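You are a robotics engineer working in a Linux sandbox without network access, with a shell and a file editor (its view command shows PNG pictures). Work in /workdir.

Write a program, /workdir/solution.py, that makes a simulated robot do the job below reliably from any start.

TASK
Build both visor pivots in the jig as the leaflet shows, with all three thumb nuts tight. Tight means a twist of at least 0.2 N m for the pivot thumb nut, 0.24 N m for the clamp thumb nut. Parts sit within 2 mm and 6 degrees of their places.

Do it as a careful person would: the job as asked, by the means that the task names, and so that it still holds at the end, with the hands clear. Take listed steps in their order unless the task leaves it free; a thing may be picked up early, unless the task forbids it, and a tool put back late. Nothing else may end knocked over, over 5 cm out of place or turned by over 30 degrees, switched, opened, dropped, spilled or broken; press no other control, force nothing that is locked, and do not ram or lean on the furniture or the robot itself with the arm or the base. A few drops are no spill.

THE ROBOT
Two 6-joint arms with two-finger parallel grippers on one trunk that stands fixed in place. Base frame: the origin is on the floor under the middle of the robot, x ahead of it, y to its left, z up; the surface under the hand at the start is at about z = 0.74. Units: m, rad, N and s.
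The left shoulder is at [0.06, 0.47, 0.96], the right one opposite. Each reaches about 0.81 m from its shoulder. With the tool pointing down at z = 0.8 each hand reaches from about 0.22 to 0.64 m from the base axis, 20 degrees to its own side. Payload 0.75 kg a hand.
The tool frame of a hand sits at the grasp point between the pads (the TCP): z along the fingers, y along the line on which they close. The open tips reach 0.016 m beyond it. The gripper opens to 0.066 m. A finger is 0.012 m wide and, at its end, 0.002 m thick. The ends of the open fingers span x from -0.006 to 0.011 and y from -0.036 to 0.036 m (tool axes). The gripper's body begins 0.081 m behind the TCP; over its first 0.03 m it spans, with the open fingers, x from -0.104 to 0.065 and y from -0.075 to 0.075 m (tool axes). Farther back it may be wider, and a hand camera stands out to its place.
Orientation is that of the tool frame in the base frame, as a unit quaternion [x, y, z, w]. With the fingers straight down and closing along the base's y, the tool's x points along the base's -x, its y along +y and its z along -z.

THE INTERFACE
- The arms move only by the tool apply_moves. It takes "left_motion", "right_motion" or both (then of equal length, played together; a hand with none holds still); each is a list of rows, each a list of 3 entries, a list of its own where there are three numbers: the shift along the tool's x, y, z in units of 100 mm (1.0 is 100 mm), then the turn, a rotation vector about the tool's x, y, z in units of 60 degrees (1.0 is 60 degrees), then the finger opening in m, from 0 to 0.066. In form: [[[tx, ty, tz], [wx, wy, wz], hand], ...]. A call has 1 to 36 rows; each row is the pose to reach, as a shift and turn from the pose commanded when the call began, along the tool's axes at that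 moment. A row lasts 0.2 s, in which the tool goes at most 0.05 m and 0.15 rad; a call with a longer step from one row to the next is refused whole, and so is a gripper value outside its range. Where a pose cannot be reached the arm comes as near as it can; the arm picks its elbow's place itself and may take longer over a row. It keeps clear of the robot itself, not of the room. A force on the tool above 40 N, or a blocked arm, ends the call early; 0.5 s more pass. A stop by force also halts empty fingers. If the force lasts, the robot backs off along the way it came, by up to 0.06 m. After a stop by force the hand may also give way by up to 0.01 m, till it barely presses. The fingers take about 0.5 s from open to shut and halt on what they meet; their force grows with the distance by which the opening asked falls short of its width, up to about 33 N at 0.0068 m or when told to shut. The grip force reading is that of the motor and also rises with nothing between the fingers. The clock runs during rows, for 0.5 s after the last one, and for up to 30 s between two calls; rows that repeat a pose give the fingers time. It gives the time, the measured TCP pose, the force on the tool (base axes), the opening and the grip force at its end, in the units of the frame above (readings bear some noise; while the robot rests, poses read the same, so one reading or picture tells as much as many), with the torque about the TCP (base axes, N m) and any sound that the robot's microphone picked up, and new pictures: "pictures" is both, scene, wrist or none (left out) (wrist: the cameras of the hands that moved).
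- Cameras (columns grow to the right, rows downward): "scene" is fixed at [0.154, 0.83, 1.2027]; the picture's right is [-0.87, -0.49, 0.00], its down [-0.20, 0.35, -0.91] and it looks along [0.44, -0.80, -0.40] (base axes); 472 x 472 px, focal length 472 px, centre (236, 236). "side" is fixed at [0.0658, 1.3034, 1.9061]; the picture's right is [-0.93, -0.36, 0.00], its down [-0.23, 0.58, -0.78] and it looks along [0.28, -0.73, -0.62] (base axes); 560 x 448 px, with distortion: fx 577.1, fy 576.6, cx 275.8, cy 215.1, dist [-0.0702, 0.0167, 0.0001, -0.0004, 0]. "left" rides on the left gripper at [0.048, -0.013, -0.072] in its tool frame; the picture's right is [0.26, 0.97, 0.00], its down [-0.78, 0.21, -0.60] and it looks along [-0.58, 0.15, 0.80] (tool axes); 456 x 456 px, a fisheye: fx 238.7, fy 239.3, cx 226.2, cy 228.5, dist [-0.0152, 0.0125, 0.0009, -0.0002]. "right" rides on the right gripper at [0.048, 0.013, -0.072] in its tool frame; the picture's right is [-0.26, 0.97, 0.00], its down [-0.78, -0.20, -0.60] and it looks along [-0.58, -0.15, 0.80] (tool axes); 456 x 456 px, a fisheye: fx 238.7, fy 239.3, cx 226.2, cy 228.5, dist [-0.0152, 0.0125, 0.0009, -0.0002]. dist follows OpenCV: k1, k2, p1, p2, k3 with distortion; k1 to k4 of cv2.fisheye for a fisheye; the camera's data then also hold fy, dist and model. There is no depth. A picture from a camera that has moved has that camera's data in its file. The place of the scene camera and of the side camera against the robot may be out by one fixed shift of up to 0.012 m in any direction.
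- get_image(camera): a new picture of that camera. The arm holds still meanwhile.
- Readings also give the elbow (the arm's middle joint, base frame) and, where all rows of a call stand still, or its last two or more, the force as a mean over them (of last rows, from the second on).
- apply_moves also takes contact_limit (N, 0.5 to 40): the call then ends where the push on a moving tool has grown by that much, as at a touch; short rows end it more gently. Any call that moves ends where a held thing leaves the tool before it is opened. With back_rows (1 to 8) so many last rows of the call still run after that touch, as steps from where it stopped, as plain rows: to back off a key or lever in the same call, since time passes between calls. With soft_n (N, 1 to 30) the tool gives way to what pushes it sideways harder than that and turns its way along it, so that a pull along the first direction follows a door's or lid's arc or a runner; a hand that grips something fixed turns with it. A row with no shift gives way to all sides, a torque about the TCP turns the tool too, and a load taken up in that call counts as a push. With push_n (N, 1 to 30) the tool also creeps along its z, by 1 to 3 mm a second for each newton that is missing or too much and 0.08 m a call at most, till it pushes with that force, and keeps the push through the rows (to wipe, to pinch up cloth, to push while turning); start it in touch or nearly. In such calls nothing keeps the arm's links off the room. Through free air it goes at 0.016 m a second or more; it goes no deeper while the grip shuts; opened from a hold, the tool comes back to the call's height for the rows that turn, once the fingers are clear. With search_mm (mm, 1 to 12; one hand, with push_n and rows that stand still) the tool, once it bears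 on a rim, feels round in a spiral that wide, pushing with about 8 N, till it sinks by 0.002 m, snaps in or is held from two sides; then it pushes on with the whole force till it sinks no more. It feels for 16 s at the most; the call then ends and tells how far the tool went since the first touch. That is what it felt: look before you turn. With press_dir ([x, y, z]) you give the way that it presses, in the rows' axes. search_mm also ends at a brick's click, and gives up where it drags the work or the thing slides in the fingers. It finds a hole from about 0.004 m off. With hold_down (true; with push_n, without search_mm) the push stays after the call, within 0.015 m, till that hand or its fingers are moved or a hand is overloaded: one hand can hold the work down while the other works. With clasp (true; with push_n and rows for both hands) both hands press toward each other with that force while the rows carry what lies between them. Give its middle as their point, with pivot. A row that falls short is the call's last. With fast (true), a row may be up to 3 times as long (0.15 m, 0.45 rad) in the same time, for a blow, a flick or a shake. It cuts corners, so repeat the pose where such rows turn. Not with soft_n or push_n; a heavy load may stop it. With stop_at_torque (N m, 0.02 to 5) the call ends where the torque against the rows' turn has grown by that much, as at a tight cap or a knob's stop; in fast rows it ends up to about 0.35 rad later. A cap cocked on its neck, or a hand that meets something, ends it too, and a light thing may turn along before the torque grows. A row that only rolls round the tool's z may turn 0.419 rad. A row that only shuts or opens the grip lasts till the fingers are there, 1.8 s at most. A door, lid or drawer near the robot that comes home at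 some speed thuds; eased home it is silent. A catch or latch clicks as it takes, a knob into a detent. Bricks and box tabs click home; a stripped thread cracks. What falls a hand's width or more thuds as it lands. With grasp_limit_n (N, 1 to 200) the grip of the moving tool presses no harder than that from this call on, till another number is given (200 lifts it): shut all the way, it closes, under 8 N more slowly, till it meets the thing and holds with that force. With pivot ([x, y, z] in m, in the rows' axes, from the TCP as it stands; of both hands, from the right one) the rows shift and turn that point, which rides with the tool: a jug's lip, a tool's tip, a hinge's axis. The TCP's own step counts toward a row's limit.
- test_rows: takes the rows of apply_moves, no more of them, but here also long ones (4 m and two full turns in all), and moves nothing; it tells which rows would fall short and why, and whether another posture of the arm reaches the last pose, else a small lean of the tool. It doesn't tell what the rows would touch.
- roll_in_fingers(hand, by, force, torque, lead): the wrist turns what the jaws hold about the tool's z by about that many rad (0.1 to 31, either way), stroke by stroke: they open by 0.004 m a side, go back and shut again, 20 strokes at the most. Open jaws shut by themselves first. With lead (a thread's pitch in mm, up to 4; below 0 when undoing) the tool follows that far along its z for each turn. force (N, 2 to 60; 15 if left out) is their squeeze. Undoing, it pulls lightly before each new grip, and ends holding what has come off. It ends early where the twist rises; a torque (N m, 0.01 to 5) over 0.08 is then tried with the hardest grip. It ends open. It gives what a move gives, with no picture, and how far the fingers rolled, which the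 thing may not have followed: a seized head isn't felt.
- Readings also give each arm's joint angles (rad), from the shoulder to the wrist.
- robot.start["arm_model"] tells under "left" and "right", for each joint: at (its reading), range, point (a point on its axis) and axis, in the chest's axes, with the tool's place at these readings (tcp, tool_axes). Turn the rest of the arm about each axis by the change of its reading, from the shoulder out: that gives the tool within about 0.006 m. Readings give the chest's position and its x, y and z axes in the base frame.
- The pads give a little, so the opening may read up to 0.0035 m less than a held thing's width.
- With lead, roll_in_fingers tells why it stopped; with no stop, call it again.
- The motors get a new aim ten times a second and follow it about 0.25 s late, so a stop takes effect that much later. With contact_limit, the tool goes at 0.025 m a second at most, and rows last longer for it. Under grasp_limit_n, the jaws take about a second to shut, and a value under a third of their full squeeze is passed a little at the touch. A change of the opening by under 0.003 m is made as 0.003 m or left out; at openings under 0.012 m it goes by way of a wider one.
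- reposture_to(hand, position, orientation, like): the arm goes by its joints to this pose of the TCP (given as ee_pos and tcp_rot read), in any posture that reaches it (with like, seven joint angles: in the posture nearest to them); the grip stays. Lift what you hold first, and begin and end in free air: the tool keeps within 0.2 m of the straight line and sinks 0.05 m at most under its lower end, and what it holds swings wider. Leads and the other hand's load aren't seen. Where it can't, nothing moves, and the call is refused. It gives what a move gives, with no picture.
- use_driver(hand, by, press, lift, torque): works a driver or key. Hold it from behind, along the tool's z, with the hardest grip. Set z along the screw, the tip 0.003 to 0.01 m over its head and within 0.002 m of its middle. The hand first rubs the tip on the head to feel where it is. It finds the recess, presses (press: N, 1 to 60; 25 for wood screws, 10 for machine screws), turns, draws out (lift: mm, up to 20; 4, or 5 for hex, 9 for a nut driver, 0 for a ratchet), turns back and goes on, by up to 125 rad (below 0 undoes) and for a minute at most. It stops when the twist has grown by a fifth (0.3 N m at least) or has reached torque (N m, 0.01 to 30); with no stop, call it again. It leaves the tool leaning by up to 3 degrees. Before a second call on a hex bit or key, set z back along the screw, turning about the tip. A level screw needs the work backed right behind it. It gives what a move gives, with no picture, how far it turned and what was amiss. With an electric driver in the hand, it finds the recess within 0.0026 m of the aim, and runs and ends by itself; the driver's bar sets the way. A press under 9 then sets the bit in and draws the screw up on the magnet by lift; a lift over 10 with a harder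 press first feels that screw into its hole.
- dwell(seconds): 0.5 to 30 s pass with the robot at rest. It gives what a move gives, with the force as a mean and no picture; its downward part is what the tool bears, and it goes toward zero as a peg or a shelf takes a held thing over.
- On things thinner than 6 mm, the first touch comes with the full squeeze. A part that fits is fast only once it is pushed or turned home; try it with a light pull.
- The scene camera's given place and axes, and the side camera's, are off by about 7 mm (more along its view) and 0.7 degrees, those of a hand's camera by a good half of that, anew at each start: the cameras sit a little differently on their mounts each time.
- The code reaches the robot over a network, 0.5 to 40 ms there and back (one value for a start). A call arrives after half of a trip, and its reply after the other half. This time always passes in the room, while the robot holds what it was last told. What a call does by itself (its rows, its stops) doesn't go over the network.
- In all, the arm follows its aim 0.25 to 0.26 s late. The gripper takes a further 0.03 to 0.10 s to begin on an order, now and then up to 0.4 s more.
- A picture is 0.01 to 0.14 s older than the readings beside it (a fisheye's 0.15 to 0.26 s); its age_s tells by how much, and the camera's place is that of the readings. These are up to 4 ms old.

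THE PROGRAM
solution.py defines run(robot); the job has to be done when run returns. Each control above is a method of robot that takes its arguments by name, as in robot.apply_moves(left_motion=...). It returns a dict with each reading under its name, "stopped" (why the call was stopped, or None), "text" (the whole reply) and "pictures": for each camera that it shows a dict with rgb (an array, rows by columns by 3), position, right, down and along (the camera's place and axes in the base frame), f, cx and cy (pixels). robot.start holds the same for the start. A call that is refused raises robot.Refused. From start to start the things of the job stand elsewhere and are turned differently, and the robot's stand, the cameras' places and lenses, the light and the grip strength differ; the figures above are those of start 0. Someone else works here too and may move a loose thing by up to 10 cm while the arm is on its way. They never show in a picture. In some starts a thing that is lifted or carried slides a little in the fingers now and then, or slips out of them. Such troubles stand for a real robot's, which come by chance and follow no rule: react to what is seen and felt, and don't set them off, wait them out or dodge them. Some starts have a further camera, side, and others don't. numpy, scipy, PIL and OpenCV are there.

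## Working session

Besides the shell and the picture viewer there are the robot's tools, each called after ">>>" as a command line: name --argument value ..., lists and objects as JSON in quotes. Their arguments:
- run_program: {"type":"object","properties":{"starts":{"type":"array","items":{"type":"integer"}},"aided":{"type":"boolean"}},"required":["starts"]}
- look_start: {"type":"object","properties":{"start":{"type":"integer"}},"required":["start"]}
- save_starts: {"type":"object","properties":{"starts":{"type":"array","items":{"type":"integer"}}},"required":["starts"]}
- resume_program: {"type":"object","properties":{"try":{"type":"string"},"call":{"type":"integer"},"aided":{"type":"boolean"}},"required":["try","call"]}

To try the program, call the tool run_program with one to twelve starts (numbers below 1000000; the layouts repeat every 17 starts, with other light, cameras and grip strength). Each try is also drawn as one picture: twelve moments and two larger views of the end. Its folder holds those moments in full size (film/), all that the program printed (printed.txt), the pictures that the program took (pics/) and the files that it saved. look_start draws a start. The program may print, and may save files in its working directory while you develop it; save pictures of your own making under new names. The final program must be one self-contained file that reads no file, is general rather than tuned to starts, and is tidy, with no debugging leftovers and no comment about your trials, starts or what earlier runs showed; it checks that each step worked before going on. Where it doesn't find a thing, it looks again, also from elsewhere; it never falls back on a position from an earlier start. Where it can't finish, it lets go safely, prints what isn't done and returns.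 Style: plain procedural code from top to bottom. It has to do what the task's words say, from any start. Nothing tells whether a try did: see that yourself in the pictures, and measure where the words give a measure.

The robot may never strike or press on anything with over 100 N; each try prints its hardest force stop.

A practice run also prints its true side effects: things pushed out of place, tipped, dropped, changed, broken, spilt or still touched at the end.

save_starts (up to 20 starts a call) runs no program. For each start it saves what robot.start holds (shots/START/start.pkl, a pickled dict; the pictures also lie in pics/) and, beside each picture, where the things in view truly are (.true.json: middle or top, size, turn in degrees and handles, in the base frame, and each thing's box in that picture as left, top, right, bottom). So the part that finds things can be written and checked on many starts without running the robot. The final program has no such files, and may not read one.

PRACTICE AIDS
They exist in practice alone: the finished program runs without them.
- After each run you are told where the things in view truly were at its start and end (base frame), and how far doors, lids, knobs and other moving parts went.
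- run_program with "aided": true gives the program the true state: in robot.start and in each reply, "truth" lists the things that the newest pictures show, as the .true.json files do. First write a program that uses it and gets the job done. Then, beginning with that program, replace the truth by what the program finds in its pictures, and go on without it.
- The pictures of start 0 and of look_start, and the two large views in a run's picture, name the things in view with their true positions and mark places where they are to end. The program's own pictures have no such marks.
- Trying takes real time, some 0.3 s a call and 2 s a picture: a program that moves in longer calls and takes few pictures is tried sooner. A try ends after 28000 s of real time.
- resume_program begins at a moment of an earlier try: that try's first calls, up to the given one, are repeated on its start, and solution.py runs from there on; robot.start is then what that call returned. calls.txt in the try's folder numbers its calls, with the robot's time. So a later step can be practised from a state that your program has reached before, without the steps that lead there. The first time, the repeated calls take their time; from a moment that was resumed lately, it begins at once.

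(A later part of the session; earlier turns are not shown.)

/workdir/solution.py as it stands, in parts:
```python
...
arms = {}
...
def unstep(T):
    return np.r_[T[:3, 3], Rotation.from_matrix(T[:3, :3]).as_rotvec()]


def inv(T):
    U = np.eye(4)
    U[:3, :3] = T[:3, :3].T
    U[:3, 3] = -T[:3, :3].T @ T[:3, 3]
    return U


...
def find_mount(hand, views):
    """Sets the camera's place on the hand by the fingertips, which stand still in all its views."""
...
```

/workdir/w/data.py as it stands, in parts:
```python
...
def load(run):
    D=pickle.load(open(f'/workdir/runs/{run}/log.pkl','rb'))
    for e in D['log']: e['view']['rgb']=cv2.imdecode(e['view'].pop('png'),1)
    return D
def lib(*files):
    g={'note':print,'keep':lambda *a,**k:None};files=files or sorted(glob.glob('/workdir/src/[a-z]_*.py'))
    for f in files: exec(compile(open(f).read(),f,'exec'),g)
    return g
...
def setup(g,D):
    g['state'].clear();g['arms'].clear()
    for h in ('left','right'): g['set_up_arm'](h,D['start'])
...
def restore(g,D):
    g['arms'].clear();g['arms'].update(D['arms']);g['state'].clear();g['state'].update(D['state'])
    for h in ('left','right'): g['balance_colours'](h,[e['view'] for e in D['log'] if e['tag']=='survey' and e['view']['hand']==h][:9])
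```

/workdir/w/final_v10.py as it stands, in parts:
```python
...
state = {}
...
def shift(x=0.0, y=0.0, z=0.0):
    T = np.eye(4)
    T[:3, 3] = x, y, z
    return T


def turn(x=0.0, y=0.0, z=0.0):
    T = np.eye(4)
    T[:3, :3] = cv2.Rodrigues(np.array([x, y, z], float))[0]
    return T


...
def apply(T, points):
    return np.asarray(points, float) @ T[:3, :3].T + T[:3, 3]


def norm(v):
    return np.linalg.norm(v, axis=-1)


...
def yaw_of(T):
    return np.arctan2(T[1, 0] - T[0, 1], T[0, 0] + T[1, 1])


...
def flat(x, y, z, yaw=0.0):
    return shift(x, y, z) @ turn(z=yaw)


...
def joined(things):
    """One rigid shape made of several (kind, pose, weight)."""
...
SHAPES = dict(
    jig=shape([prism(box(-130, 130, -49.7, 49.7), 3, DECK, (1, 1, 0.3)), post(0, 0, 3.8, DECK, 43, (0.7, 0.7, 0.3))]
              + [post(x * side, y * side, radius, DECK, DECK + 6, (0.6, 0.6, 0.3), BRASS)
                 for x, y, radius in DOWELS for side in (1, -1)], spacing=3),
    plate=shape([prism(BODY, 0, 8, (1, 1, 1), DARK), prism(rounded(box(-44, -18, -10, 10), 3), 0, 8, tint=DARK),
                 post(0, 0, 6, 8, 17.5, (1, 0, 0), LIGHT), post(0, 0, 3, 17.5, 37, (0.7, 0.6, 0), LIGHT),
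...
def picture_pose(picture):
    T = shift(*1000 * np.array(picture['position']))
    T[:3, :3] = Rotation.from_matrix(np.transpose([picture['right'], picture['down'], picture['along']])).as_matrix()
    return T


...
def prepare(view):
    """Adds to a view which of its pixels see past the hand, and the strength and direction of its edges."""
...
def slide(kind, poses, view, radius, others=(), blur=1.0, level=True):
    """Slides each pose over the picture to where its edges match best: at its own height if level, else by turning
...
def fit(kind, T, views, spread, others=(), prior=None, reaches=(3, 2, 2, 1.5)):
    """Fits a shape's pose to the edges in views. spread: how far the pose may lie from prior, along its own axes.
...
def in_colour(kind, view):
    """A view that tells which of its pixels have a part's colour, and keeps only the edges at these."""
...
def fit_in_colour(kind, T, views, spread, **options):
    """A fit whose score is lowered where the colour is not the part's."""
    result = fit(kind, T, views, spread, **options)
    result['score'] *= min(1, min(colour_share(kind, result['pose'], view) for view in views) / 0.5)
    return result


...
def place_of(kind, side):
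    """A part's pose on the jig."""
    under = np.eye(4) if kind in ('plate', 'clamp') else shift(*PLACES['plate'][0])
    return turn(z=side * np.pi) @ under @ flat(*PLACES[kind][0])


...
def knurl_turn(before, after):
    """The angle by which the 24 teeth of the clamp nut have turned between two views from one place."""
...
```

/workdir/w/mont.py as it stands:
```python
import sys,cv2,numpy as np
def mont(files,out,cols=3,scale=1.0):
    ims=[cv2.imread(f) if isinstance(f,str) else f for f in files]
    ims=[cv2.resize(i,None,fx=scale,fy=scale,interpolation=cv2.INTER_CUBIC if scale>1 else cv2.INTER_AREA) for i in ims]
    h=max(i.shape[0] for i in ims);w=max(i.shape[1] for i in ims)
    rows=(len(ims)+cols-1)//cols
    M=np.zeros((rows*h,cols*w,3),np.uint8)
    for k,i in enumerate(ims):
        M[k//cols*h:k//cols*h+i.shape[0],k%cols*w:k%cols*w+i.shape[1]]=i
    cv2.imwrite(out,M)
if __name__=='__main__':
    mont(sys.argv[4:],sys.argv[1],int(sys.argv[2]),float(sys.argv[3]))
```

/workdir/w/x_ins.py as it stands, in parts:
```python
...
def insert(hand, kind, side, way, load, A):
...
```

```bash
cd /workdir; export OMP_NUM_THREADS=1 OPENBLAS_NUM_THREADS=1; cat > /tmp/t.py <<'EOF'
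import sys;sys.path.insert(0,'/workdir/w')
from data import *
g=lib('/workdir/solution.py');G=type('G',(),g)
D=load('034_start119');setup(g,D)
for h in G.HANDS:
    m=G.arms[h]['mount'].copy()
    G.find_mount(h,[e['view'] for e in D['log'] if e['tag']=='survey' and e['view']['hand']==h][:9])
    print(h,G.unstep(m@G.inv(G.arms[h]['mount']))[:3])
EOF
python /tmp/t.py
```

```text
left [-3.5 -0.9  1.8]
right [-3.8  1.   4.3]
```

>>> run_program --starts '[136,140,143,129,111,113,116,121,122,124,125,135]'

```text
start 136: the program ran to its end; ended at 5793 s after 3144 calls; force stops 1, the hardest at 40 N; side effects: none; picture: runs/036_start136/film.png
truly, at the start (base frame, m): pivot jig middle [0.505, -0.012, 0.761], turned -24.0 degrees; back plate middle [0.421, 0.226, 0.766], turned 151.0 degrees; ratchet wheel middle [0.538, 0.171, 0.749], turned 94.0 degrees; pawl middle [0.606, 0.204, 0.752], turned -171.0 degrees; buffer middle [0.353, 0.33, 0.744], turned -162.0 degrees; release catch middle [0.475, 0.405, 0.756], turned -106.0 degrees; pivot cover middle [0.591, 0.415, 0.752], turned 154.0 degrees; back plate middle [0.415, -0.255, 0.766], turned -88.0 degrees; ratchet wheel middle [0.508, -0.212, 0.752], turned 160.0 degrees; pawl middle [0.623, -0.327, 0.75], turned -1.0 degrees; buffer middle [0.428, -0.169, 0.744], turned 65.0 degrees; release catch middle [0.342, -0.415, 0.748], turned 85.0 degrees; pivot cover middle [0.601, -0.22, 0.752], turned -154.0 degrees; pivot thumb nut middle [0.574, 0.302, 0.753], turned 87.0 degrees; pivot thumb nut middle [0.541, -0.316, 0.753], turned 155.0 degrees; clamp thumb nut middle [0.453, -0.396, 0.756], turned -89.0 degrees
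truly, at the end (base frame, m): pivot jig middle [0.358, -0.04, 0.761], turned -83.0 degrees; back plate middle [0.35, 0.022, 0.778], turned 97.0 degrees; ratchet wheel middle [0.351, 0.014, 0.772], turned 42.0 degrees; pawl middle [0.332, 0.046, 0.772], turned 98.0 degrees; release catch middle [0.361, 0.065, 0.775], turned 97.0 degrees; pivot cover middle [0.349, 0.032, 0.781], turned 97.0 degrees; back plate middle [0.365, -0.101, 0.778], turned -83.0 degrees; ratchet wheel middle [0.364, -0.093, 0.772], turned -131.0 degrees; pawl middle [0.385, -0.125, 0.772], turned -86.0 degrees; buffer middle [0.37, -0.124, 0.772], turned -47.0 degrees; release catch middle [0.355, -0.145, 0.775], turned -82.0 degrees; pivot cover middle [0.366, -0.111, 0.781], turned -82.0 degrees; pivot thumb nut middle [0.351, 0.014, 0.79], turned 37.0 degrees; pivot thumb nut middle [0.364, -0.093, 0.79], turned 179.0 degrees; clamp thumb nut middle [0.358, -0.04, 0.775], turned -46.0 degrees; cream parts board middle [0.49, -0.305, 0.744], turned -90.0 degrees
Mishap: the plate is not where it seemed to be
Both pivots are built and all three nuts are tight.

start 140: the program ran to its end; ended at 3734 s after 1962 calls; force stops 1, the hardest at 40 N; side effects: none; picture: runs/036_start140/film.png
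truly, at the start (base frame, m): pivot jig middle [0.507, 0.035, 0.761], turned -13.0 degrees; back plate middle [0.425, 0.263, 0.766], turned 90.0 degrees; ratchet wheel middle [0.505, 0.213, 0.752], turned 88.0 degrees; pawl middle [0.607, 0.313, 0.752], turned 130.0 degrees; buffer middle [0.417, 0.4, 0.752], turned 76.0 degrees; release catch middle [0.367, 0.364, 0.753], turned -126.0 degrees; pivot cover middle [0.616, 0.176, 0.751], turned 69.0 degrees; back plate middle [0.36, -0.275, 0.766], turned 113.0 degrees; ratchet wheel middle [0.499, -0.31, 0.752], turned 157.0 degrees; pawl middle [0.433, -0.212, 0.752], turned -5.0 degrees; buffer middle [0.408, -0.436, 0.744], turned 69.0 degrees; release catch middle [0.474, -0.411, 0.756], turned 175.0 degrees; pivot cover middle [0.565, -0.23, 0.752], turned -85.0 degrees; pivot thumb nut middle [0.543, 0.381, 0.753], turned -74.0 degrees; pivot thumb nut middle [0.446, -0.31, 0.753], turned -172.0 degrees; clamp thumb nut middle [0.55, -0.39, 0.756], turned -87.0 degrees
truly, at the end (base frame, m): pivot jig middle [0.366, -0.061, 0.761], turned -70.0 degrees; back plate middle [0.344, -0.003, 0.778], turned 110.0 degrees; ratchet wheel middle [0.347, -0.01, 0.772], turned 49.0 degrees; pawl middle [0.32, 0.016, 0.772], turned 108.0 degrees; release catch middle [0.345, 0.042, 0.775], turned 111.0 degrees; pivot cover middle [0.341, 0.007, 0.781], turned 110.0 degrees; back plate middle [0.388, -0.119, 0.778], turned -70.0 degrees; ratchet wheel middle [0.386, -0.112, 0.772], turned -119.0 degrees; pawl middle [0.413, -0.138, 0.772], turned -73.0 degrees; buffer middle [0.399, -0.141, 0.772], turned 58.0 degrees; release catch middle [0.388, -0.164, 0.775], turned -69.0 degrees; pivot cover middle [0.391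, -0.129, 0.781], turned -69.0 degrees; pivot thumb nut middle [0.347, -0.01, 0.79], turned -148.0 degrees; pivot thumb nut middle [0.386, -0.111, 0.79], turned -145.0 degrees; clamp thumb nut middle [0.366, -0.061, 0.775], turned -163.0 degrees; grey parts board middle [0.501, 0.31, 0.744], turned -92.0 degrees
Mishap: the plate is not where it seemed to be
Mishap: the buffer does not go down on its pin
Mishap: the buffer cannot be taken
Mishap: the buffer cannot be taken
Both pivots are built and all three nuts are tight.

start 143: the program ran to its end; ended at 2792 s after 1511 calls; force stops 0; side effects: none; picture: runs/036_start143/film.png
truly, at the start (base frame, m): pivot jig middle [0.464, 0.109, 0.761], turned 149.0 degrees; back plate middle [0.44, 0.474, 0.766], turned -122.0 degrees; ratchet wheel middle [0.565, 0.457, 0.752], turned -79.0 degrees; pawl middle [0.293, 0.242, 0.744], turned 122.0 degrees; buffer middle [0.346, 0.482, 0.752], turned -116.0 degrees; release catch middle [0.585, 0.341, 0.754], turned 6.0 degrees; pivot cover middle [0.557, 0.288, 0.752], turned 178.0 degrees; back plate middle [0.316, -0.227, 0.766], turned -89.0 degrees; ratchet wheel middle [0.381, -0.251, 0.752], turned -1.0 degrees; pawl middle [0.392, -0.298, 0.752], turned 147.0 degrees; buffer middle [0.306, -0.342, 0.744], turned 126.0 degrees; release catch middle [0.434, -0.358, 0.756], turned 103.0 degrees; pivot cover middle [0.542, -0.213, 0.752], turned 145.0 degrees; pivot thumb nut middle [0.4, 0.387, 0.753], turned 78.0 degrees; pivot thumb nut middle [0.463, -0.178, 0.753], turned 92.0 degrees; clamp thumb nut middle [0.588, -0.335, 0.751], turned 34.0 degrees
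truly, at the end (base frame, m): pivot jig middle [0.367, 0.0, 0.761], turned 125.0 degrees; back plate middle [0.331, 0.051, 0.778], turned 125.0 degrees; ratchet wheel middle [0.336, 0.044, 0.772], turned -132.0 degrees; pawl middle [0.303, 0.063, 0.772], turned 123.0 degrees; release catch middle [0.321, 0.094, 0.775], turned 125.0 degrees; pivot cover middle [0.326, 0.059, 0.781], turned 125.0 degrees; back plate middle [0.403, -0.051, 0.778], turned -55.0 degrees; ratchet wheel middle [0.398, -0.045, 0.772], turned 94.0 degrees; pawl middle [0.431, -0.063, 0.772], turned -58.0 degrees; release catch middle [0.413, -0.095, 0.775], turned -54.0 degrees; pivot cover middle [0.408, -0.06, 0.781], turned -55.0 degrees; pivot thumb nut middle [0.336, 0.044, 0.79], turned 21.0 degrees; pivot thumb nut middle [0.398, -0.045, 0.79], turned 68.0 degrees; clamp thumb nut middle [0.367, 0.0, 0.775], turned -148.0 degrees; grey parts board middle [0.45, 0.367, 0.744], turned -92.0 degrees; cream parts board middle [0.44, -0.255, 0.744], turned -90.0 degrees
Both pivots are built and all three nuts are tight.

start 129: the program ran to its end; ended at 3720 s after 1998 calls; force stops 0; side effects: none; picture: runs/036_start129/film.png
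truly, at the start (base frame, m): pivot jig middle [0.42, 0.074, 0.761], turned 176.0 degrees; back plate middle [0.341, 0.511, 0.766], turned -54.0 degrees; ratchet wheel middle [0.589, 0.46, 0.744], turned 20.0 degrees; pawl middle [0.334, 0.324, 0.746], turned 167.0 degrees; buffer middle [0.357, 0.37, 0.752], turned 128.0 degrees; release catch middle [0.456, 0.582, 0.756], turned -132.0 degrees; pivot cover middle [0.479, 0.328, 0.75], turned -145.0 degrees; back plate middle [0.386, -0.082, 0.766], turned 84.0 degrees; ratchet wheel middle [0.449, -0.077, 0.752], turned -91.0 degrees; pawl middle [0.376, -0.195, 0.752], turned 101.0 degrees; buffer middle [0.543, -0.272, 0.752], turned 3.0 degrees; release catch middle [0.31, -0.292, 0.752], turned 47.0 degrees; pivot cover middle [0.557, -0.191, 0.752], turned -159.0 degrees; pivot thumb nut middle [0.57, 0.562, 0.745], turned -154.0 degrees; pivot thumb nut middle [0.312, -0.19, 0.751], turned 168.0 degrees; clamp thumb nut middle [0.557, -0.025, 0.753], turned -101.0 degrees
truly, at the end (base frame, m): pivot jig middle [0.389, 0.134, 0.761], turned 175.0 degrees; back plate middle [0.327, 0.139, 0.778], turned 175.0 degrees; ratchet wheel middle [0.336, 0.138, 0.772], turned 13.0 degrees; pawl middle [0.478, 0.141, 0.772], turned 0.0 degrees; buffer middle [0.304, 0.139, 0.772], turned 48.0 degrees; release catch middle [0.491, 0.109, 0.775], turned -5.0 degrees; pivot cover middle [0.461, 0.128, 0.781], turned -5.0 degrees; back plate middle [0.451, 0.129, 0.778], turned -6.0 degrees; ratchet wheel middle [0.443, 0.13, 0.772], turned -20.0 degrees; pawl middle [0.3, 0.126, 0.772], turned 173.0 degrees; release catch middle [0.287, 0.159, 0.775], turned 174.0 degrees; pivot cover middle [0.318, 0.14, 0.781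], turned 175.0 degrees; pivot thumb nut middle [0.335, 0.138, 0.79], turned 122.0 degrees; pivot thumb nut middle [0.443, 0.13, 0.79], turned -103.0 degrees; clamp thumb nut middle [0.389, 0.134, 0.775], turned 13.0 degrees; grey parts board middle [0.423, 0.459, 0.744], turned -90.0 degrees
Both pivots are built and all three nuts are tight.

start 111: the program ran to its end; ended at 3500 s after 1836 calls; force stops 0; side effects: none; picture: runs/036_start111/film.png
truly, at the start (base frame, m): pivot jig middle [0.46, 0.118, 0.761], turned -126.0 degrees; back plate middle [0.453, 0.325, 0.766], turned -166.0 degrees; ratchet wheel middle [0.49, 0.521, 0.752], turned 121.0 degrees; pawl middle [0.315, 0.294, 0.752], turned -18.0 degrees; buffer middle [0.304, 0.328, 0.744], turned -81.0 degrees; release catch middle [0.303, 0.442, 0.754], turned -154.0 degrees; pivot cover middle [0.583, 0.403, 0.749], turned -91.0 degrees; back plate middle [0.345, -0.116, 0.766], turned 156.0 degrees; ratchet wheel middle [0.383, -0.217, 0.752], turned 156.0 degrees; pawl middle [0.465, -0.237, 0.752], turned 46.0 degrees; buffer middle [0.476, -0.34, 0.744], turned 121.0 degrees; release catch middle [0.298, -0.208, 0.748], turned 89.0 degrees; pivot cover middle [0.534, -0.135, 0.752], turned 90.0 degrees; pivot thumb nut middle [0.311, 0.37, 0.752], turned 122.0 degrees; pivot thumb nut middle [0.537, -0.222, 0.753], turned -17.0 degrees; clamp thumb nut middle [0.433, -0.344, 0.748], turned 104.0 degrees
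truly, at the end (base frame, m): pivot jig middle [0.458, 0.12, 0.761], turned -125.0 degrees; back plate middle [0.494, 0.171, 0.778], turned 55.0 degrees; ratchet wheel middle [0.489, 0.164, 0.772], turned -20.0 degrees; pawl middle [0.42, 0.039, 0.772], turned -126.0 degrees; release catch middle [0.385, 0.045, 0.775], turned -126.0 degrees; pivot cover middle [0.417, 0.062, 0.781], turned -126.0 degrees; back plate middle [0.422, 0.07, 0.778], turned -125.0 degrees; ratchet wheel middle [0.427, 0.076, 0.772], turned 63.0 degrees; pawl middle [0.496, 0.2, 0.772], turned 60.0 degrees; buffer middle [0.411, 0.049, 0.772], turned 146.0 degrees; release catch middle [0.531, 0.196, 0.775], turned 55.0 degrees; pivot cover middle [0.499, 0.179, 0.781], turned 55.0 degrees; pivot thumb nut middle [0.489, 0.164, 0.79], turned 102.0 degrees; pivot thumb nut middle [0.427, 0.076, 0.79], turned 9.0 degrees; clamp thumb nut middle [0.458, 0.12, 0.775], turned 59.0 degrees; grey parts board middle [0.438, 0.41, 0.744], turned -89.0 degrees
Mishap: the plate slipped out of the fingers
Mishap: the nut has tipped in the fingers
Both pivots are built and all three nuts are tight.

start 113: the program ran to its end; ended at 5065 s after 2664 calls; force stops 0; side effects: none; picture: runs/036_start113/film.png
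truly, at the start (base frame, m): pivot jig middle [0.513, 0.084, 0.761], turned -163.0 degrees; back plate middle [0.381, 0.355, 0.766], turned -106.0 degrees; ratchet wheel middle [0.611, 0.544, 0.752], turned -41.0 degrees; pawl middle [0.341, 0.504, 0.744], turned 92.0 degrees; buffer middle [0.528, 0.526, 0.752], turned 96.0 degrees; release catch middle [0.489, 0.401, 0.756], turned 30.0 degrees; pivot cover middle [0.596, 0.45, 0.752], turned 168.0 degrees; back plate middle [0.379, -0.083, 0.766], turned -126.0 degrees; ratchet wheel middle [0.474, -0.073, 0.752], turned -124.0 degrees; pawl middle [0.469, -0.168, 0.752], turned 166.0 degrees; buffer middle [0.538, -0.028, 0.744], turned -79.0 degrees; release catch middle [0.376, -0.222, 0.756], turned 115.0 degrees; pivot cover middle [0.562, -0.106, 0.752], turned -91.0 degrees; pivot thumb nut middle [0.522, 0.574, 0.753], turned 86.0 degrees; pivot thumb nut middle [0.563, -0.196, 0.753], turned -89.0 degrees; clamp thumb nut middle [0.528, -0.257, 0.756], turned -106.0 degrees
truly, at the end (base frame, m): pivot jig middle [0.422, 0.205, 0.761], turned -178.0 degrees; back plate middle [0.484, 0.207, 0.778], turned 2.0 degrees; ratchet wheel middle [0.475, 0.207, 0.772], turned -41.0 degrees; pawl middle [0.334, 0.186, 0.772], turned -180.0 degrees; release catch middle [0.317, 0.217, 0.775], turned -178.0 degrees; pivot cover middle [0.35, 0.202, 0.781], turned -178.0 degrees; back plate middle [0.359, 0.203, 0.778], turned -178.0 degrees; ratchet wheel middle [0.367, 0.203, 0.772], turned -153.0 degrees; pawl middle [0.509, 0.224, 0.772], turned 1.0 degrees; release catch middle [0.526, 0.192, 0.775], turned 1.0 degrees; pivot cover middle [0.493, 0.207, 0.781], turned 1.0 degrees; pivot thumb nut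 middle [0.476, 0.207, 0.79], turned 15.0 degrees; pivot thumb nut middle [0.368, 0.203, 0.79], turned 43.0 degrees; clamp thumb nut middle [0.422, 0.205, 0.775], turned 84.0 degrees; grey parts board middle [0.49, 0.455, 0.744], turned -90.0 degrees; cream parts board middle [0.483, -0.159, 0.744], turned -90.0 degrees
Mishap: the plate slipped out of the fingers
Mishap: the clamp is not where it seemed to be
Both pivots are built and all three nuts are tight.

start 116: the program ran to its end; ended at 3658 s after 1903 calls; force stops 0; side effects: none; picture: runs/036_start116/film.png
truly, at the start (base frame, m): pivot jig middle [0.473, 0.122, 0.761], turned 119.0 degrees; back plate middle [0.356, 0.385, 0.766], turned -135.0 degrees; ratchet wheel middle [0.427, 0.505, 0.752], turned -177.0 degrees; pawl middle [0.586, 0.517, 0.744], turned 3.0 degrees; buffer middle [0.414, 0.603, 0.744], turned 157.0 degrees; release catch middle [0.487, 0.322, 0.748], turned -174.0 degrees; pivot cover middle [0.52, 0.405, 0.752], turned 88.0 degrees; back plate middle [0.397, -0.161, 0.766], turned -166.0 degrees; ratchet wheel middle [0.423, -0.083, 0.752], turned -91.0 degrees; pawl middle [0.566, -0.192, 0.744], turned -87.0 degrees; buffer middle [0.519, -0.241, 0.752], turned 87.0 degrees; release catch middle [0.304, -0.251, 0.756], turned 37.0 degrees; pivot cover middle [0.497, -0.109, 0.752], turned -93.0 degrees; pivot thumb nut middle [0.587, 0.468, 0.745], turned -147.0 degrees; pivot thumb nut middle [0.496, -0.199, 0.753], turned -91.0 degrees; clamp thumb nut middle [0.475, -0.287, 0.753], turned -65.0 degrees
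truly, at the end (base frame, m): pivot jig middle [0.406, 0.175, 0.761], turned 120.0 degrees; back plate middle [0.375, 0.229, 0.778], turned 120.0 degrees; ratchet wheel middle [0.379, 0.222, 0.772], turned 122.0 degrees; pawl middle [0.464, 0.108, 0.772], turned -62.0 degrees; buffer middle [0.362, 0.248, 0.772], turned -180.0 degrees; release catch middle [0.444, 0.077, 0.775], turned -59.0 degrees; pivot cover middle [0.442, 0.113, 0.781], turned -59.0 degrees; back plate middle [0.437, 0.121, 0.778], turned -60.0 degrees; ratchet wheel middle [0.433, 0.129, 0.772], turned 60.0 degrees; pawl middle [0.35, 0.244, 0.772], turned 126.0 degrees; release catch middle [0.368, 0.273, 0.775], turned 117.0 degrees; pivot cover middle [0.37, 0.237, 0.781], turned 120.0 degrees; pivot thumb nut middle [0.379, 0.222, 0.79], turned 136.0 degrees; pivot thumb nut middle [0.433, 0.128, 0.79], turned -107.0 degrees; clamp thumb nut middle [0.406, 0.175, 0.775], turned 35.0 degrees; grey parts board middle [0.44, 0.455, 0.744], turned -90.0 degrees
Mishap: the clamp is not where it seemed to be
Mishap: the cover slipped out of the fingers
Both pivots are built and all three nuts are tight.

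start 121: the program ran to its end; ended at 3145 s after 1605 calls; force stops 0; side effects: none; picture: runs/036_start121/film.png
truly, at the start (base frame, m): pivot jig middle [0.481, 0.202, 0.761], turned -156.0 degrees; back plate middle [0.333, 0.404, 0.766], turned 9.0 degrees; ratchet wheel middle [0.544, 0.578, 0.752], turned 143.0 degrees; pawl middle [0.406, 0.515, 0.752], turned 139.0 degrees; buffer middle [0.588, 0.392, 0.744], turned -140.0 degrees; release catch middle [0.318, 0.542, 0.756], turned -55.0 degrees; pivot cover middle [0.455, 0.434, 0.752], turned -68.0 degrees; back plate middle [0.337, -0.093, 0.766], turned -87.0 degrees; ratchet wheel middle [0.307, -0.198, 0.744], turned 93.0 degrees; pawl middle [0.379, -0.19, 0.752], turned 25.0 degrees; buffer middle [0.478, -0.269, 0.752], turned 78.0 degrees; release catch middle [0.353, -0.254, 0.756], turned -32.0 degrees; pivot cover middle [0.53, -0.1, 0.752], turned -91.0 degrees; pivot thumb nut middle [0.572, 0.489, 0.751], turned 117.0 degrees; pivot thumb nut middle [0.531, -0.19, 0.753], turned -89.0 degrees; clamp thumb nut middle [0.439, -0.025, 0.754], turned -8.0 degrees
truly, at the end (base frame, m): pivot jig middle [0.479, 0.204, 0.761], turned -156.0 degrees; back plate middle [0.535, 0.229, 0.778], turned 24.0 degrees; ratchet wheel middle [0.527, 0.226, 0.772], turned -59.0 degrees; pawl middle [0.405, 0.154, 0.772], turned -160.0 degrees; buffer middle [0.556, 0.24, 0.772], turned 166.0 degrees; release catch middle [0.377, 0.177, 0.775], turned -157.0 degrees; pivot cover middle [0.412, 0.175, 0.781], turned -157.0 degrees; back plate middle [0.422, 0.179, 0.778], turned -157.0 degrees; ratchet wheel middle [0.429, 0.182, 0.772], turned -169.0 degrees; pawl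 middle [0.552, 0.254, 0.772], turned 22.0 degrees; release catch middle [0.58, 0.231, 0.775], turned 24.0 degrees; pivot cover middle [0.544, 0.233, 0.781], turned 24.0 degrees; pivot thumb nut middle [0.528, 0.226, 0.79], turned 28.0 degrees; pivot thumb nut middle [0.429, 0.182, 0.79], turned 166.0 degrees; clamp thumb nut middle [0.479, 0.204, 0.775], turned 174.0 degrees; grey parts board middle [0.44, 0.455, 0.744], turned -90.0 degrees
Mishap: the clamp is not where it seemed to be
Mishap: the buffer does not go down on its pin
Both pivots are built and all three nuts are tight.

start 122: the program ran to its end; ended at 6335 s after 3764 calls; force stops 0; side effects: none; picture: runs/036_start122/film.png
truly, at the start (base frame, m): pivot jig middle [0.546, -0.005, 0.761], turned 0.0 degrees; back plate middle [0.349, 0.329, 0.766], turned 98.0 degrees; ratchet wheel middle [0.428, 0.265, 0.752], turned 92.0 degrees; pawl middle [0.331, 0.456, 0.752], turned 121.0 degrees; buffer middle [0.465, 0.459, 0.752], turned 54.0 degrees; release catch middle [0.403, 0.465, 0.755], turned 32.0 degrees; pivot cover middle [0.539, 0.284, 0.752], turned 56.0 degrees; back plate middle [0.338, -0.173, 0.766], turned 142.0 degrees; ratchet wheel middle [0.495, -0.186, 0.752], turned -99.0 degrees; pawl middle [0.578, -0.287, 0.749], turned 66.0 degrees; buffer middle [0.419, -0.326, 0.752], turned -177.0 degrees; release catch middle [0.3, -0.378, 0.748], turned 123.0 degrees; pivot cover middle [0.489, -0.286, 0.752], turned 43.0 degrees; pivot thumb nut middle [0.435, 0.222, 0.753], turned -5.0 degrees; pivot thumb nut middle [0.383, -0.287, 0.753], turned 174.0 degrees; clamp thumb nut middle [0.485, -0.127, 0.753], turned -16.0 degrees
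truly, at the end (base frame, m): pivot jig middle [0.396, 0.155, 0.761], turned -5.0 degrees; back plate middle [0.458, 0.15, 0.778], turned -6.0 degrees; ratchet wheel middle [0.45, 0.151, 0.772], turned 117.0 degrees; pawl middle [0.307, 0.146, 0.772], turned 172.0 degrees; release catch middle [0.294, 0.18, 0.775], turned 175.0 degrees; pivot cover middle [0.324, 0.162, 0.781], turned 175.0 degrees; back plate middle [0.334, 0.161, 0.778], turned 174.0 degrees; ratchet wheel middle [0.342, 0.16, 0.772], turned 105.0 degrees; pawl middle [0.485, 0.162, 0.772], turned 1.0 degrees; buffer middle [0.31, 0.161, 0.772], turned 148.0 degrees; release catch middle [0.498, 0.13, 0.775], turned -4.0 degrees; pivot cover middle [0.468, 0.149, 0.781], turned -6.0 degrees; pivot thumb nut middle [0.45, 0.151, 0.791], turned -9.0 degrees; pivot thumb nut middle [0.342, 0.16, 0.79], turned 155.0 degrees; clamp thumb nut middle [0.396, 0.155, 0.775], turned -33.0 degrees; grey parts board middle [0.418, 0.339, 0.744], turned -88.0 degrees
Mishap: the plate is not where it seemed to be
Both pivots are built and all three nuts are tight.

start 124: the program ran to its end; ended at 5223 s after 2789 calls; force stops 0; side effects: none; picture: runs/036_start124/film.png
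truly, at the start (base frame, m): pivot jig middle [0.531, -0.032, 0.761], turned -84.0 degrees; back plate middle [0.325, 0.203, 0.766], turned -144.0 degrees; ratchet wheel middle [0.494, 0.369, 0.752], turned 128.0 degrees; pawl middle [0.421, 0.235, 0.752], turned 109.0 degrees; buffer middle [0.322, 0.328, 0.752], turned 171.0 degrees; release catch middle [0.498, 0.285, 0.756], turned 74.0 degrees; pivot cover middle [0.549, 0.168, 0.752], turned -139.0 degrees; back plate middle [0.365, -0.305, 0.766], turned -88.0 degrees; ratchet wheel middle [0.445, -0.28, 0.752], turned -90.0 degrees; pawl middle [0.561, -0.392, 0.752], turned -54.0 degrees; buffer middle [0.3, -0.391, 0.744], turned -99.0 degrees; release catch middle [0.389, -0.484, 0.753], turned -19.0 degrees; pivot cover middle [0.52, -0.305, 0.752], turned -92.0 degrees; pivot thumb nut middle [0.353, 0.388, 0.745], turned -111.0 degrees; pivot thumb nut middle [0.382, -0.394, 0.753], turned 99.0 degrees; clamp thumb nut middle [0.304, -0.295, 0.753], turned 9.0 degrees
truly, at the end (base frame, m): pivot jig middle [0.367, -0.058, 0.761], turned -84.0 degrees; back plate middle [0.361, 0.004, 0.778], turned 96.0 degrees; ratchet wheel middle [0.362, -0.004, 0.772], turned -98.0 degrees; pawl middle [0.342, 0.027, 0.772], turned 93.0 degrees; buffer middle [0.356, 0.027, 0.772], turned -150.0 degrees; release catch middle [0.372, 0.047, 0.775], turned 96.0 degrees; pivot cover middle [0.36, 0.013, 0.781], turned 96.0 degrees; back plate middle [0.373, -0.12, 0.778], turned -84.0 degrees; ratchet wheel middle [0.373, -0.111, 0.772], turned -9.0 degrees; pawl middle [0.392, -0.144, 0.772], turned -86.0 degrees; buffer middle [0.378, -0.143, 0.772], turned -105.0 degrees; release catch middle [0.362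, -0.163, 0.775], turned -83.0 degrees; pivot cover middle [0.375, -0.129, 0.781], turned -84.0 degrees; pivot thumb nut middle [0.362, -0.004, 0.79], turned -145.0 degrees; pivot thumb nut middle [0.372, -0.112, 0.79], turned 104.0 degrees; clamp thumb nut middle [0.367, -0.058, 0.775], turned 59.0 degrees
Mishap: the clamp is not where it seemed to be
Mishap: the cover slipped out of the fingers
Both pivots are built and all three nuts are tight.

start 125: the program ran to its end; ended at 2214 s after 1250 calls; force stops 2, the hardest at 40 N; side effects: none; picture: runs/036_start125/film.png
truly, at the start (base frame, m): pivot jig middle [0.46, 0.05, 0.761], turned -90.0 degrees; back plate middle [0.418, 0.337, 0.766], turned 176.0 degrees; ratchet wheel middle [0.522, 0.462, 0.752], turned 76.0 degrees; pawl middle [0.311, 0.24, 0.749], turned -1.0 degrees; buffer middle [0.396, 0.451, 0.752], turned 11.0 degrees; release catch middle [0.567, 0.378, 0.755], turned -20.0 degrees; pivot cover middle [0.546, 0.255, 0.752], turned 76.0 degrees; back plate middle [0.365, -0.205, 0.766], turned -88.0 degrees; ratchet wheel middle [0.445, -0.18, 0.752], turned -90.0 degrees; pawl middle [0.446, -0.257, 0.752], turned -94.0 degrees; buffer middle [0.37, -0.116, 0.744], turned -137.0 degrees; release catch middle [0.391, -0.297, 0.756], turned -49.0 degrees; pivot cover middle [0.514, -0.173, 0.752], turned 79.0 degrees; pivot thumb nut middle [0.422, 0.217, 0.75], turned -42.0 degrees; pivot thumb nut middle [0.52, -0.295, 0.753], turned -90.0 degrees; clamp thumb nut middle [0.459, -0.322, 0.756], turned -33.0 degrees
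truly, at the end (base frame, m): pivot jig middle [0.397, 0.04, 0.761], turned -90.0 degrees; back plate middle [0.397, 0.102, 0.778], turned 90.0 degrees; ratchet wheel middle [0.397, 0.094, 0.772], turned -15.0 degrees; pawl middle [0.381, 0.128, 0.772], turned 88.0 degrees; buffer middle [0.395, 0.126, 0.772], turned 12.0 degrees; release catch middle [0.413, 0.144, 0.775], turned 90.0 degrees; pivot cover middle [0.397, 0.112, 0.781], turned 90.0 degrees; back plate middle [0.398, -0.022, 0.778], turned -90.0 degrees; ratchet wheel middle [0.398, -0.014, 0.772], turned -30.0 degrees; pawl middle [0.414, -0.048, 0.772], turned -90.0 degrees; buffer middle [0.4, -0.046, 0.772], turned 177.0 degrees; release catch middle [0.382, -0.064, 0.775], turned -89.0 degrees; pivot cover middle [0.397, -0.032, 0.781], turned -90.0 degrees; pivot thumb nut middle [0.397, 0.094, 0.79], turned -87.0 degrees; pivot thumb nut middle [0.398, -0.014, 0.79], turned -94.0 degrees; clamp thumb nut middle [0.397, 0.04, 0.775], turned 4.0 degrees
Both pivots are built and all three nuts are tight.

start 135: the program ran to its end; ended at 2078 s after 1096 calls; force stops 1, the hardest at 40 N; side effects: none; picture: runs/036_start135/film.png
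truly, at the start (base frame, m): pivot jig middle [0.46, 0.05, 0.761], turned -90.0 degrees; back plate middle [0.34, 0.279, 0.766], turned -103.0 degrees; ratchet wheel middle [0.485, 0.471, 0.752], turned 36.0 degrees; pawl middle [0.42, 0.28, 0.752], turned -65.0 degrees; buffer middle [0.432, 0.216, 0.744], turned 36.0 degrees; release catch middle [0.343, 0.465, 0.756], turned -102.0 degrees; pivot cover middle [0.542, 0.315, 0.752], turned 60.0 degrees; back plate middle [0.333, -0.176, 0.766], turned 122.0 degrees; ratchet wheel middle [0.445, -0.18, 0.752], turned -90.0 degrees; pawl middle [0.365, -0.27, 0.752], turned -89.0 degrees; buffer middle [0.477, -0.387, 0.744], turned 29.0 degrees; release catch middle [0.367, -0.33, 0.756], turned 0.0 degrees; pivot cover middle [0.571, -0.3, 0.751], turned -79.0 degrees; pivot thumb nut middle [0.462, 0.374, 0.753], turned 96.0 degrees; pivot thumb nut middle [0.401, -0.284, 0.753], turned 177.0 degrees; clamp thumb nut middle [0.32, -0.387, 0.752], turned -19.0 degrees
truly, at the end (base frame, m): pivot jig middle [0.399, 0.031, 0.761], turned -89.0 degrees; back plate middle [0.398, 0.093, 0.778], turned 91.0 degrees; ratchet wheel middle [0.398, 0.085, 0.772], turned -52.0 degrees; pawl middle [0.382, 0.119, 0.772], turned 89.0 degrees; buffer middle [0.396, 0.117, 0.772], turned 109.0 degrees; release catch middle [0.414, 0.135, 0.775], turned 90.0 degrees; pivot cover middle [0.398, 0.103, 0.781], turned 90.0 degrees; back plate middle [0.4, -0.031, 0.778], turned -90.0 degrees; ratchet wheel middle [0.4, -0.023, 0.772], turned -29.0 degrees; pawl middle [0.416, -0.057, 0.772], turned -90.0 degrees; release catch middle [0.384, -0.073, 0.775], turned -89.0 degrees; pivot cover middle [0.4, -0.041, 0.781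], turned -90.0 degrees; pivot thumb nut middle [0.399, 0.085, 0.79], turned 51.0 degrees; pivot thumb nut middle [0.4, -0.023, 0.79], turned 164.0 degrees; clamp thumb nut middle [0.399, 0.031, 0.775], turned 125.0 degrees; grey parts board middle [0.44, 0.355, 0.744], turned -90.0 degrees
Both pivots are built and all three nuts are tight.
```

```bash
cd /workdir; ls runs/036_start116 | head; ls runs/036_start116/pics | wc -l; ls runs/036_start116/pics | tail -6; ls runs/036_start116/film; cat runs/036_start116/pics/$(ls runs/036_start116/pics | grep json | tail -1); cat w/t_pawl2.py; tail -5 runs/036_start116/calls.txt
```

```text
calls.txt
film
film.png
pics
printed.txt
solution.py
782
983_left.json
983_left.png
990_left.json
990_left.png
997_left.json
997_left.png
00_0s.png
01_84s.png
02_169s.png
03_335s.png
04_657s.png
05_904s.png
06_1241s.png
07_1526s.png
08_2083s.png
09_2844s.png
10_3153s.png
11_3658s.png
{"position": [0.4521, 0.1715, 0.863], "right": [-0.0318, -0.9993, -0.0232], "down": [-0.8091, 0.0121, 0.5876], "along": [-0.5869, 0.0374, -0.8088], "f": 238.7, "cx": 226.2, "cy": 228.5, "fy": 239.3, "dist": [-0.0152, 0.0125, 0.0009, -0.0002], "model": "fisheye", "age_s": 0.235}import sys,glob,re,numpy as np
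for run in sorted(glob.glob('/workdir/runs/03[23]_*')):
    txt=open(run+'/dbg.txt').read();seq={0:[],1:[]};lab=None
    for l in txt.split('\n'):
        m=re.search(r"===== \('(\w+)', (\d)\)",l)
        if m: lab=(m[1][:3],int(m[2]))
        m=re.search(r'placed pawl \[(.*?)\] (\S+)',l)
        if m and float(m[2])>.5:
            v=[float(x) for x in m[1].split()];seq[lab[1]].append('%s:%.0f'%(lab[0],np.degrees(v[5]/1e3)-2.3*(run.split('/')[-1][:3]=='033')-1.7*(run.split('/')[-1][:3]=='032')))
    print(run.split('/')[-1],'watch',re.findall(r'WATCH (\S+)',txt))
    for k in (0,1): print('    ',k,' '.join(seq[k]))
1899 3651.8 s apply_moves
1900 3653.3 s apply_moves
1901 3654.4 s apply_moves
1902 3655.9 s apply_moves
1903 3657.9 s apply_moves
```

```bash
cd /workdir; for r in runs/036_*; do echo "$(basename $r) dwell pairs: $(grep -c dwell $r/calls.txt | awk '{print $1/2}') last dwell: $(grep dwell $r/calls.txt | tail -1) end: $(tail -1 $r/calls.txt)"; done; df -h /workdir | tail -1
```

```text
036_start111 dwell pairs: 6 last dwell: 1076 2069.5 s dwell end: 1836 3500.1 s apply_moves
036_start113 dwell pairs: 12 last dwell: 1998 3855.7 s dwell end: 2664 5065.1 s apply_moves
036_start116 dwell pairs: 7 last dwell: 1198 2320.3 s dwell end: 1903 3657.9 s apply_moves
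036_start121 dwell pairs: 5 last dwell: 882 1751.3 s dwell end: 1605 3144.7 s apply_moves
036_start122 dwell pairs: 14 last dwell: 2801 4739.9 s dwell end: 3764 6334.9 s apply_moves
036_start124 dwell pairs: 14 last dwell: 2209 4148.8 s dwell end: 2789 5222.9 s apply_moves
036_start125 dwell pairs: 3 last dwell: 629 1117.2 s dwell end: 1250 2214.1 s apply_moves
036_start129 dwell pairs: 8 last dwell: 1361 2536.8 s dwell end: 1998 3719.9 s apply_moves
036_start135 dwell pairs: 3 last dwell: 554 1096.8 s dwell end: 1096 2078.1 s apply_moves
036_start136 dwell pairs: 14 last dwell: 2481 4624.7 s dwell end: 3144 5793.4 s apply_moves
036_start140 dwell pairs: 7 last dwell: 1231 2331.5 s dwell end: 1962 3734.1 s apply_moves
036_start143 dwell pairs: 5 last dwell: 925 1771.9 s dwell end: 1511 2792.4 s apply_moves
/dev/vda        252G   17G   65G  21% /
```

```bash
cd /workdir; export OMP_NUM_THREADS=1 OPENBLAS_NUM_THREADS=1; cat > w/t_fin.py <<'EOF'
import sys,json,os,time;sys.path.insert(0,'/workdir/w')
from data import *
g=lib('/workdir/w/final_v10.py');G=type('G',(),g)
D=load('034_start119');restore(g,D)
run=sys.argv[1];J0=G.flat(float(sys.argv[2]),float(sys.argv[3]),740,np.radians(float(sys.argv[4])));first=int(sys.argv[5])
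g['camera']=lambda v:v['C']
G.SHAPES['work']=G.joined([('jig',np.eye(4),0.3),('plate',G.place_of('plate',0),1),('plate',G.place_of('plate',1),1),('clamp',G.place_of('clamp',0),.3)])
G.SHAPES['work2']=G.joined([('jig',np.eye(4),0.3),('plate',G.place_of('plate',0),1),('plate',G.place_of('plate',1),1),('clamp',G.place_of('clamp',0),.3)]+[(k,G.place_of(k,s),1) for k in ('cover','catch') for s in (0,1)])
T={l.split()[0]:float(l.split()[1]) for l in open(f'runs/{run}/calls.txt') if l[0].isdigit()}
files=sorted(glob.glob(f'runs/{run}/pics/*_*.json'),key=lambda f:int(os.path.basename(f).split('_')[0]))
last={};out=[]
for f in files:
    c,hand=os.path.basename(f)[:-5].split('_');c=int(c)
    if c<first or hand not in G.HANDS: continue
    p=json.load(open(f));C=G.picture_pose(p);loc=G.apply(G.inv(J0),C[:3,3])
    if abs(loc[0])>190 or abs(loc[1])>100 or loc[2]>190: continue
    v=dict(hand=hand,rgb=cv2.imread(f[:-4]+'png')[...,::-1].copy(),lens=(p['f'],p['fy'],p['cx'],p['cy'],np.array(p['dist'])),q=None,gap=60,C=C)
    G.prepare(v)
    starts=[J0@G.shift(x,0,z)@G.turn(z=a) for x in (0,) for z in (-10,0,10) for a in (-.06,0,.06)]
    st=[s for _,s in G.slide('work',starts,v,45,blur=3,level=False)[:2]]
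    if hand in last: st+=[G.slide('work',[last[hand]],v,12,blur=1.5,level=False)[0][1]]
    r=max((G.fit('work',s,[v],[12,12,12,.05,.05,.05],reaches=(5,3,2,1.5)) for s in st),key=lambda r:r['score'])
    if r['score']<.42: continue
    J=last[hand]=r['pose'];vc=G.in_colour('pawl',v);res=[]
    for side in (0,1):
        place=J@G.place_of('pawl',side)@G.turn(z=.04)
        if G.norm(place[:2,3]-C[:2,3])>105: res.append('      ');continue
        q=max((G.fit_in_colour('pawl',place@G.turn(z=a),[vc],[.4,.4,2,.02,.02,.1],others=[('plate',J@G.place_of('plate',side))]) for a in (-.05,.08)),key=lambda r:r['score'])
        res.append('%5.1f '%np.degrees(G.yaw_of(G.inv(place)@q['pose'])) if q['score']>.6 and q['seen']>.6 else '   .  ')
    out.append((c,hand,J,C))
    if any(x.strip(' .') for x in res): print(c,'%.0f'%T.get(str(c),0),hand[0],*res,flush=True)
pickle.dump(out,open(f'runs/{run}/fits.pkl','wb'))
EOF
(timeout 400 python w/t_fin.py 036_start116 406 175 120 1200 > /tmp/116.txt 2>&1 & timeout 400 python w/t_fin.py 036_start111 458 120 55 1080 > /tmp/111.txt 2>&1; wait); paste /tmp/116.txt /tmp/111.txt | expand -t 40
```

```text
1302 2513 l         -2.4                1171 2246 l         -1.6 
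1348 2605 l  -3.1                       1206 2311 l  -2.1        
1349 2609 l  -3.1                       1211 2326 l  -3.1        
1361 2632 l  -3.0                       1212 2327 l  -3.2        
1367 2648 l  -2.9                       1225 2353 l  -2.9        
1372 2654 l  -3.3                       1229 2358 l  -3.6        
1373 2656 l         -2.3                1234 2371 l  -3.0        
1418 2741 l         -1.7                1235 2372 l         -1.4 
1445 2788 l         -1.1                1274 2446 l         -1.6 
1456 2813 l         -1.8                1303 2489 l         -1.8 
1492 2881 l  -3.8                       1306 2496 l         -2.0 
1497 2888 l  -3.3                       1308 2498 l         -2.0 
1498 2890 l  -2.7                       1313 2509 l         -1.8 
1509 2916 l  -3.1                       1343 2569 l   5.0        
1512 2921 l  -3.1                       1347 2574 l   6.0        
1517 2931 l  -3.3                       1352 2583 l   6.3        
1522 2943 l  -3.2                       1353 2584 l   6.3        
1523 2944 l         -2.3                1362 2603 l  -1.4        
1564 3023 l         -1.8                1377 2638 l  -1.6        
1569 3032 l         -1.6                1380 2643 l  -1.5        
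1570 3033 l         -1.7                1387 2661 l  -1.5        
1612 3143 l  -2.8                       1392 2670 l  -1.4        
1652 3224 l  -2.9                       1393 2672 l         -1.8 
1653 3225 l  -2.7                       1424 2723 l         -1.9 
                                        1431 2750 l         -1.4 
                                        1436 2756 l         -1.3 
                                        1437 2758 l         -1.7 
                                        1486 2847 l   1.3        
                                        1495 2859 l  -0.1        
```

```bash
cd /workdir; export OMP_NUM_THREADS=1 OPENBLAS_NUM_THREADS=1; cat w/t_phase2.py | head -40; grep -h WATCH runs/034_*/dbg.txt | awk '{printf "%s/%s ", $4,$6} END {print ""}'; cat > w/t_watch.py <<'EOF'
import sys,json,os,time;sys.path.insert(0,'/workdir/w')
from data import *
g=lib('/workdir/w/final_v10.py');G=type('G',(),g)
D=load('034_start119');restore(g,D)
g['camera']=lambda v:v['C']
END={136:(358,-40,97),140:(366,-61,110),143:(367,0,125),129:(389,134,175),111:(458,120,55),113:(422,205,2),116:(406,175,120),121:(479,204,24),122:(396,155,175),124:(367,-58,96),125:(397,40,90),135:(399,31,91)}
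G.SHAPES['work']=G.joined([('jig',np.eye(4),0.3),('plate',G.place_of('plate',0),1),('plate',G.place_of('plate',1),1),('clamp',G.place_of('clamp',0),.5)])
def view(run,c):
    f=glob.glob(f'runs/{run}/pics/*{c}_*.json');f=[x for x in f if int(os.path.basename(x).split('_')[0])==c][0]
    p=json.load(open(f));hand=f[:-5].split('_')[-1]
    return G.prepare(dict(hand=hand,rgb=cv2.imread(f[:-4]+'png')[...,::-1].copy(),lens=(p['f'],p['fy'],p['cx'],p['cy'],np.array(p['dist'])),q=None,gap=50,C=G.picture_pose(p)))
def find(v,J0):
    starts=[J0@G.shift(0,0,z)@G.turn(z=a) for z in (-10,0,10) for a in (-.06,0,.06)]
    st=[s for _,s in G.slide('work',starts,v,55,blur=3,level=False)[:4]]
    return max((G.fit('work',s,[v],[12,12,12,.05,.05,.05],reaches=(5,3,2,1.5)) for s in st),key=lambda r:r['score'])
if __name__=='__main__':
  for s in map(int,sys.argv[1:]):
    run='036_start%d'%s;x,y,a=END[s];J0=G.flat(x,y,740,np.radians(a))
    dw=[int(l.split()[0]) for l in open(f'runs/{run}/calls.txt') if 'dwell' in l];o=[]
    for c in dw[::2]:
        b,af=view(run,c+1),view(run,c+3);r=find(af,J0);G.state['things']['jig']=r['pose'];b['C']=af['C']
        o.append('%.2f(z%.0f,%.2f)'%(np.degrees(G.knurl_turn(b,af)),G.apply(G.inv(r['pose']),af['C'][:3,3])[2],r['score']))
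    print(s,*o,flush=True)
EOF
(python w/t_watch.py 136 140 143 129 111 113 > /tmp/a.txt 2>&1 & python w/t_watch.py 116 121 122 124 125 135 > /tmp/b.txt 2>&1; wait); cat /tmp/a.txt /tmp/b.txt
```

```text
import sys,re,glob
for r in sorted(glob.glob('/workdir/runs/%s*'%sys.argv[1])):
    o=[];on=False;tw=[];y=None;print(r[-7:])
    for l in open(r+'/dbg.txt'):
        if '=====' in l: on="'clamp'" in l
        if not on: continue
        if 'twist' in l and '>' not in l: tw.append(float(l.split()[4]));continue
        m=re.search(r'TRUE clamp 0 \[(.*)\]',l)
        if m:
            if tw: o.append('('+' '.join('%d'%(100*t) for t in tw)+')');tw=[]
            v=m[1].split();y=float(v[5])
            if float(v[2])<1: o.append('%d'%(y%60))
            if w: print('    ',' '.join(o[-8:]),w);o=[];w=None
        else: w=None
        if 'WATCH' in l:
            if tw: o.append('('+' '.join('%d'%(100*t) for t in tw)+')');tw=[]
            w='W%s'%l.split()[3]
0.18/12.8 3.18/9.2 0.03/7.5 3.96/12.0 0.06/12.4 3.87/12.2 4.09/12.5 -0.01/13.0 2.36/13.6 0.12/13.8 -0.08/14.2 1.39/10.4 1.74/11.9 1.64/11.1 0.38/10.9 0.56/11.8 1.26/11.8 -0.04/11.6 3.69/9.9 1.80/9.0 5.20/9.3 5.00/9.7 3.07/10.5 1.24/6.7 2.28/8.3 0.01/10.9 1.87/9.8 -0.03/10.2 1.06/13.6 0.88/10.9 1.51/10.4 -0.02/11.7 2.43/10.2 0.38/8.3 5.35/9.6 0.30/11.6 3.23/11.4 4.30/11.4 3.79/13.7 0.02/11.2 
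Traceback (most recent call last):
  File "/workdir/w/t_watch.py", line 21, in <module>
    b,af=view(run,c+1),view(run,c+3);r=find(af,J0);G.state['things']['jig']=r['pose'];b['C']=af['C']
         ~~~~^^^^^^^^^
  File "/workdir/w/t_watch.py", line 9, in view
    f=glob.glob(f'runs/{run}/pics/*{c}_*.json');f=[x for x in f if int(os.path.basename(x).split('_')[0])==c][0]
                                                  ~~~~~~~~~~~~~~~~~~~~~~~~~~~~~~~~~~~~~~~~~~~~~~~~~~~~~~~~~~~^^^
IndexError: list index out of range
Traceback (most recent call last):
  File "/workdir/w/t_watch.py", line 21, in <module>
    b,af=view(run,c+1),view(run,c+3);r=find(af,J0);G.state['things']['jig']=r['pose'];b['C']=af['C']
                       ~~~~^^^^^^^^^
  File "/workdir/w/t_watch.py", line 9, in view
    f=glob.glob(f'runs/{run}/pics/*{c}_*.json');f=[x for x in f if int(os.path.basename(x).split('_')[0])==c][0]
                                                  ~~~~~~~~~~~~~~~~~~~~~~~~~~~~~~~~~~~~~~~~~~~~~~~~~~~~~~~~~~~^^^
IndexError: list index out of range
```

```bash
cd /workdir; export OMP_NUM_THREADS=1 OPENBLAS_NUM_THREADS=1; sed -n 1072,1080p runs/036_start111/calls.txt; ls runs/036_start111/pics | grep -E '^10[67]' | grep png | tr '\n' ' '; ls runs/036_start111/pics | head -4
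```

```text
1072 2056.1 s apply_moves
1073 2057.6 s apply_moves
1074 2060.1 s dwell
1075 2061.0 s apply_moves
1076 2069.5 s dwell
1077 2070.4 s apply_moves
1078 2072.3 s apply_moves
1079 2073.5 s apply_moves
1080 2075.1 s apply_moves
1060_left.png 1068_left.png 1077_left.png 000_left.json
000_left.png
000_right.json
000_right.png
```

```bash
cd /workdir; for s in 111 125; do grep dwell runs/036_start$s/calls.txt | awk '{printf "%s ", $1}'; echo; ls runs/036_start$s/pics | grep png | sed 's/_.*//' | sort -n | awk '$1>300 && $1<1100 {printf "%s ", $1} END {print ""}'; done
```

```text
301 303 451 453 602 604 751 753 926 928 1074 1076 
301 310 320 331 345 348 354 362 370 377 386 393 400 408 415 423 432 440 448 457 466 476 486 502 504 511 518 525 532 540 549 557 565 573 581 589 598 606 614 622 631 640 658 660 665 674 681 688 695 703 712 719 726 734 743 751 759 767 775 785 795 811 813 818 828 835 843 850 858 866 873 880 888 896 904 913 922 931 939 949 974 990 992 998 1005 1013 1021 1030 1037 1045 1052 1060 1068 1077 1085 1093 
294 296 474 476 627 629 
310 336 339 344 351 360 367 375 382 391 398 405 414 422 431 439 447 456 464 473 497 525 527 532 539 547 554 561 568 576 583 590 600 608 616 627 636 644 652 662 683 685 689 691 692 696 699 703 707 709 714 716 717 720 723 733 734 737 739 743 747 751 756 757 758 759 762 765 769 774 780 785 787 789 790 793 798 803 807 809 814 815 816 820 822 826 830 835 837 839 843 845 852 854 857 859 863 870 875 876 878 881 884 886 890 894 900 905 907 909 910 913 915 919 923 929 934 935 936 938 941 943 949 953 957 959 964 967 968 970 973 975 979 983 987 992 993 994 997 999 1005 1006 1009 1014 1018 1024 1033 1041 1049 1057 1066 1074 1082 1090 1099 
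```

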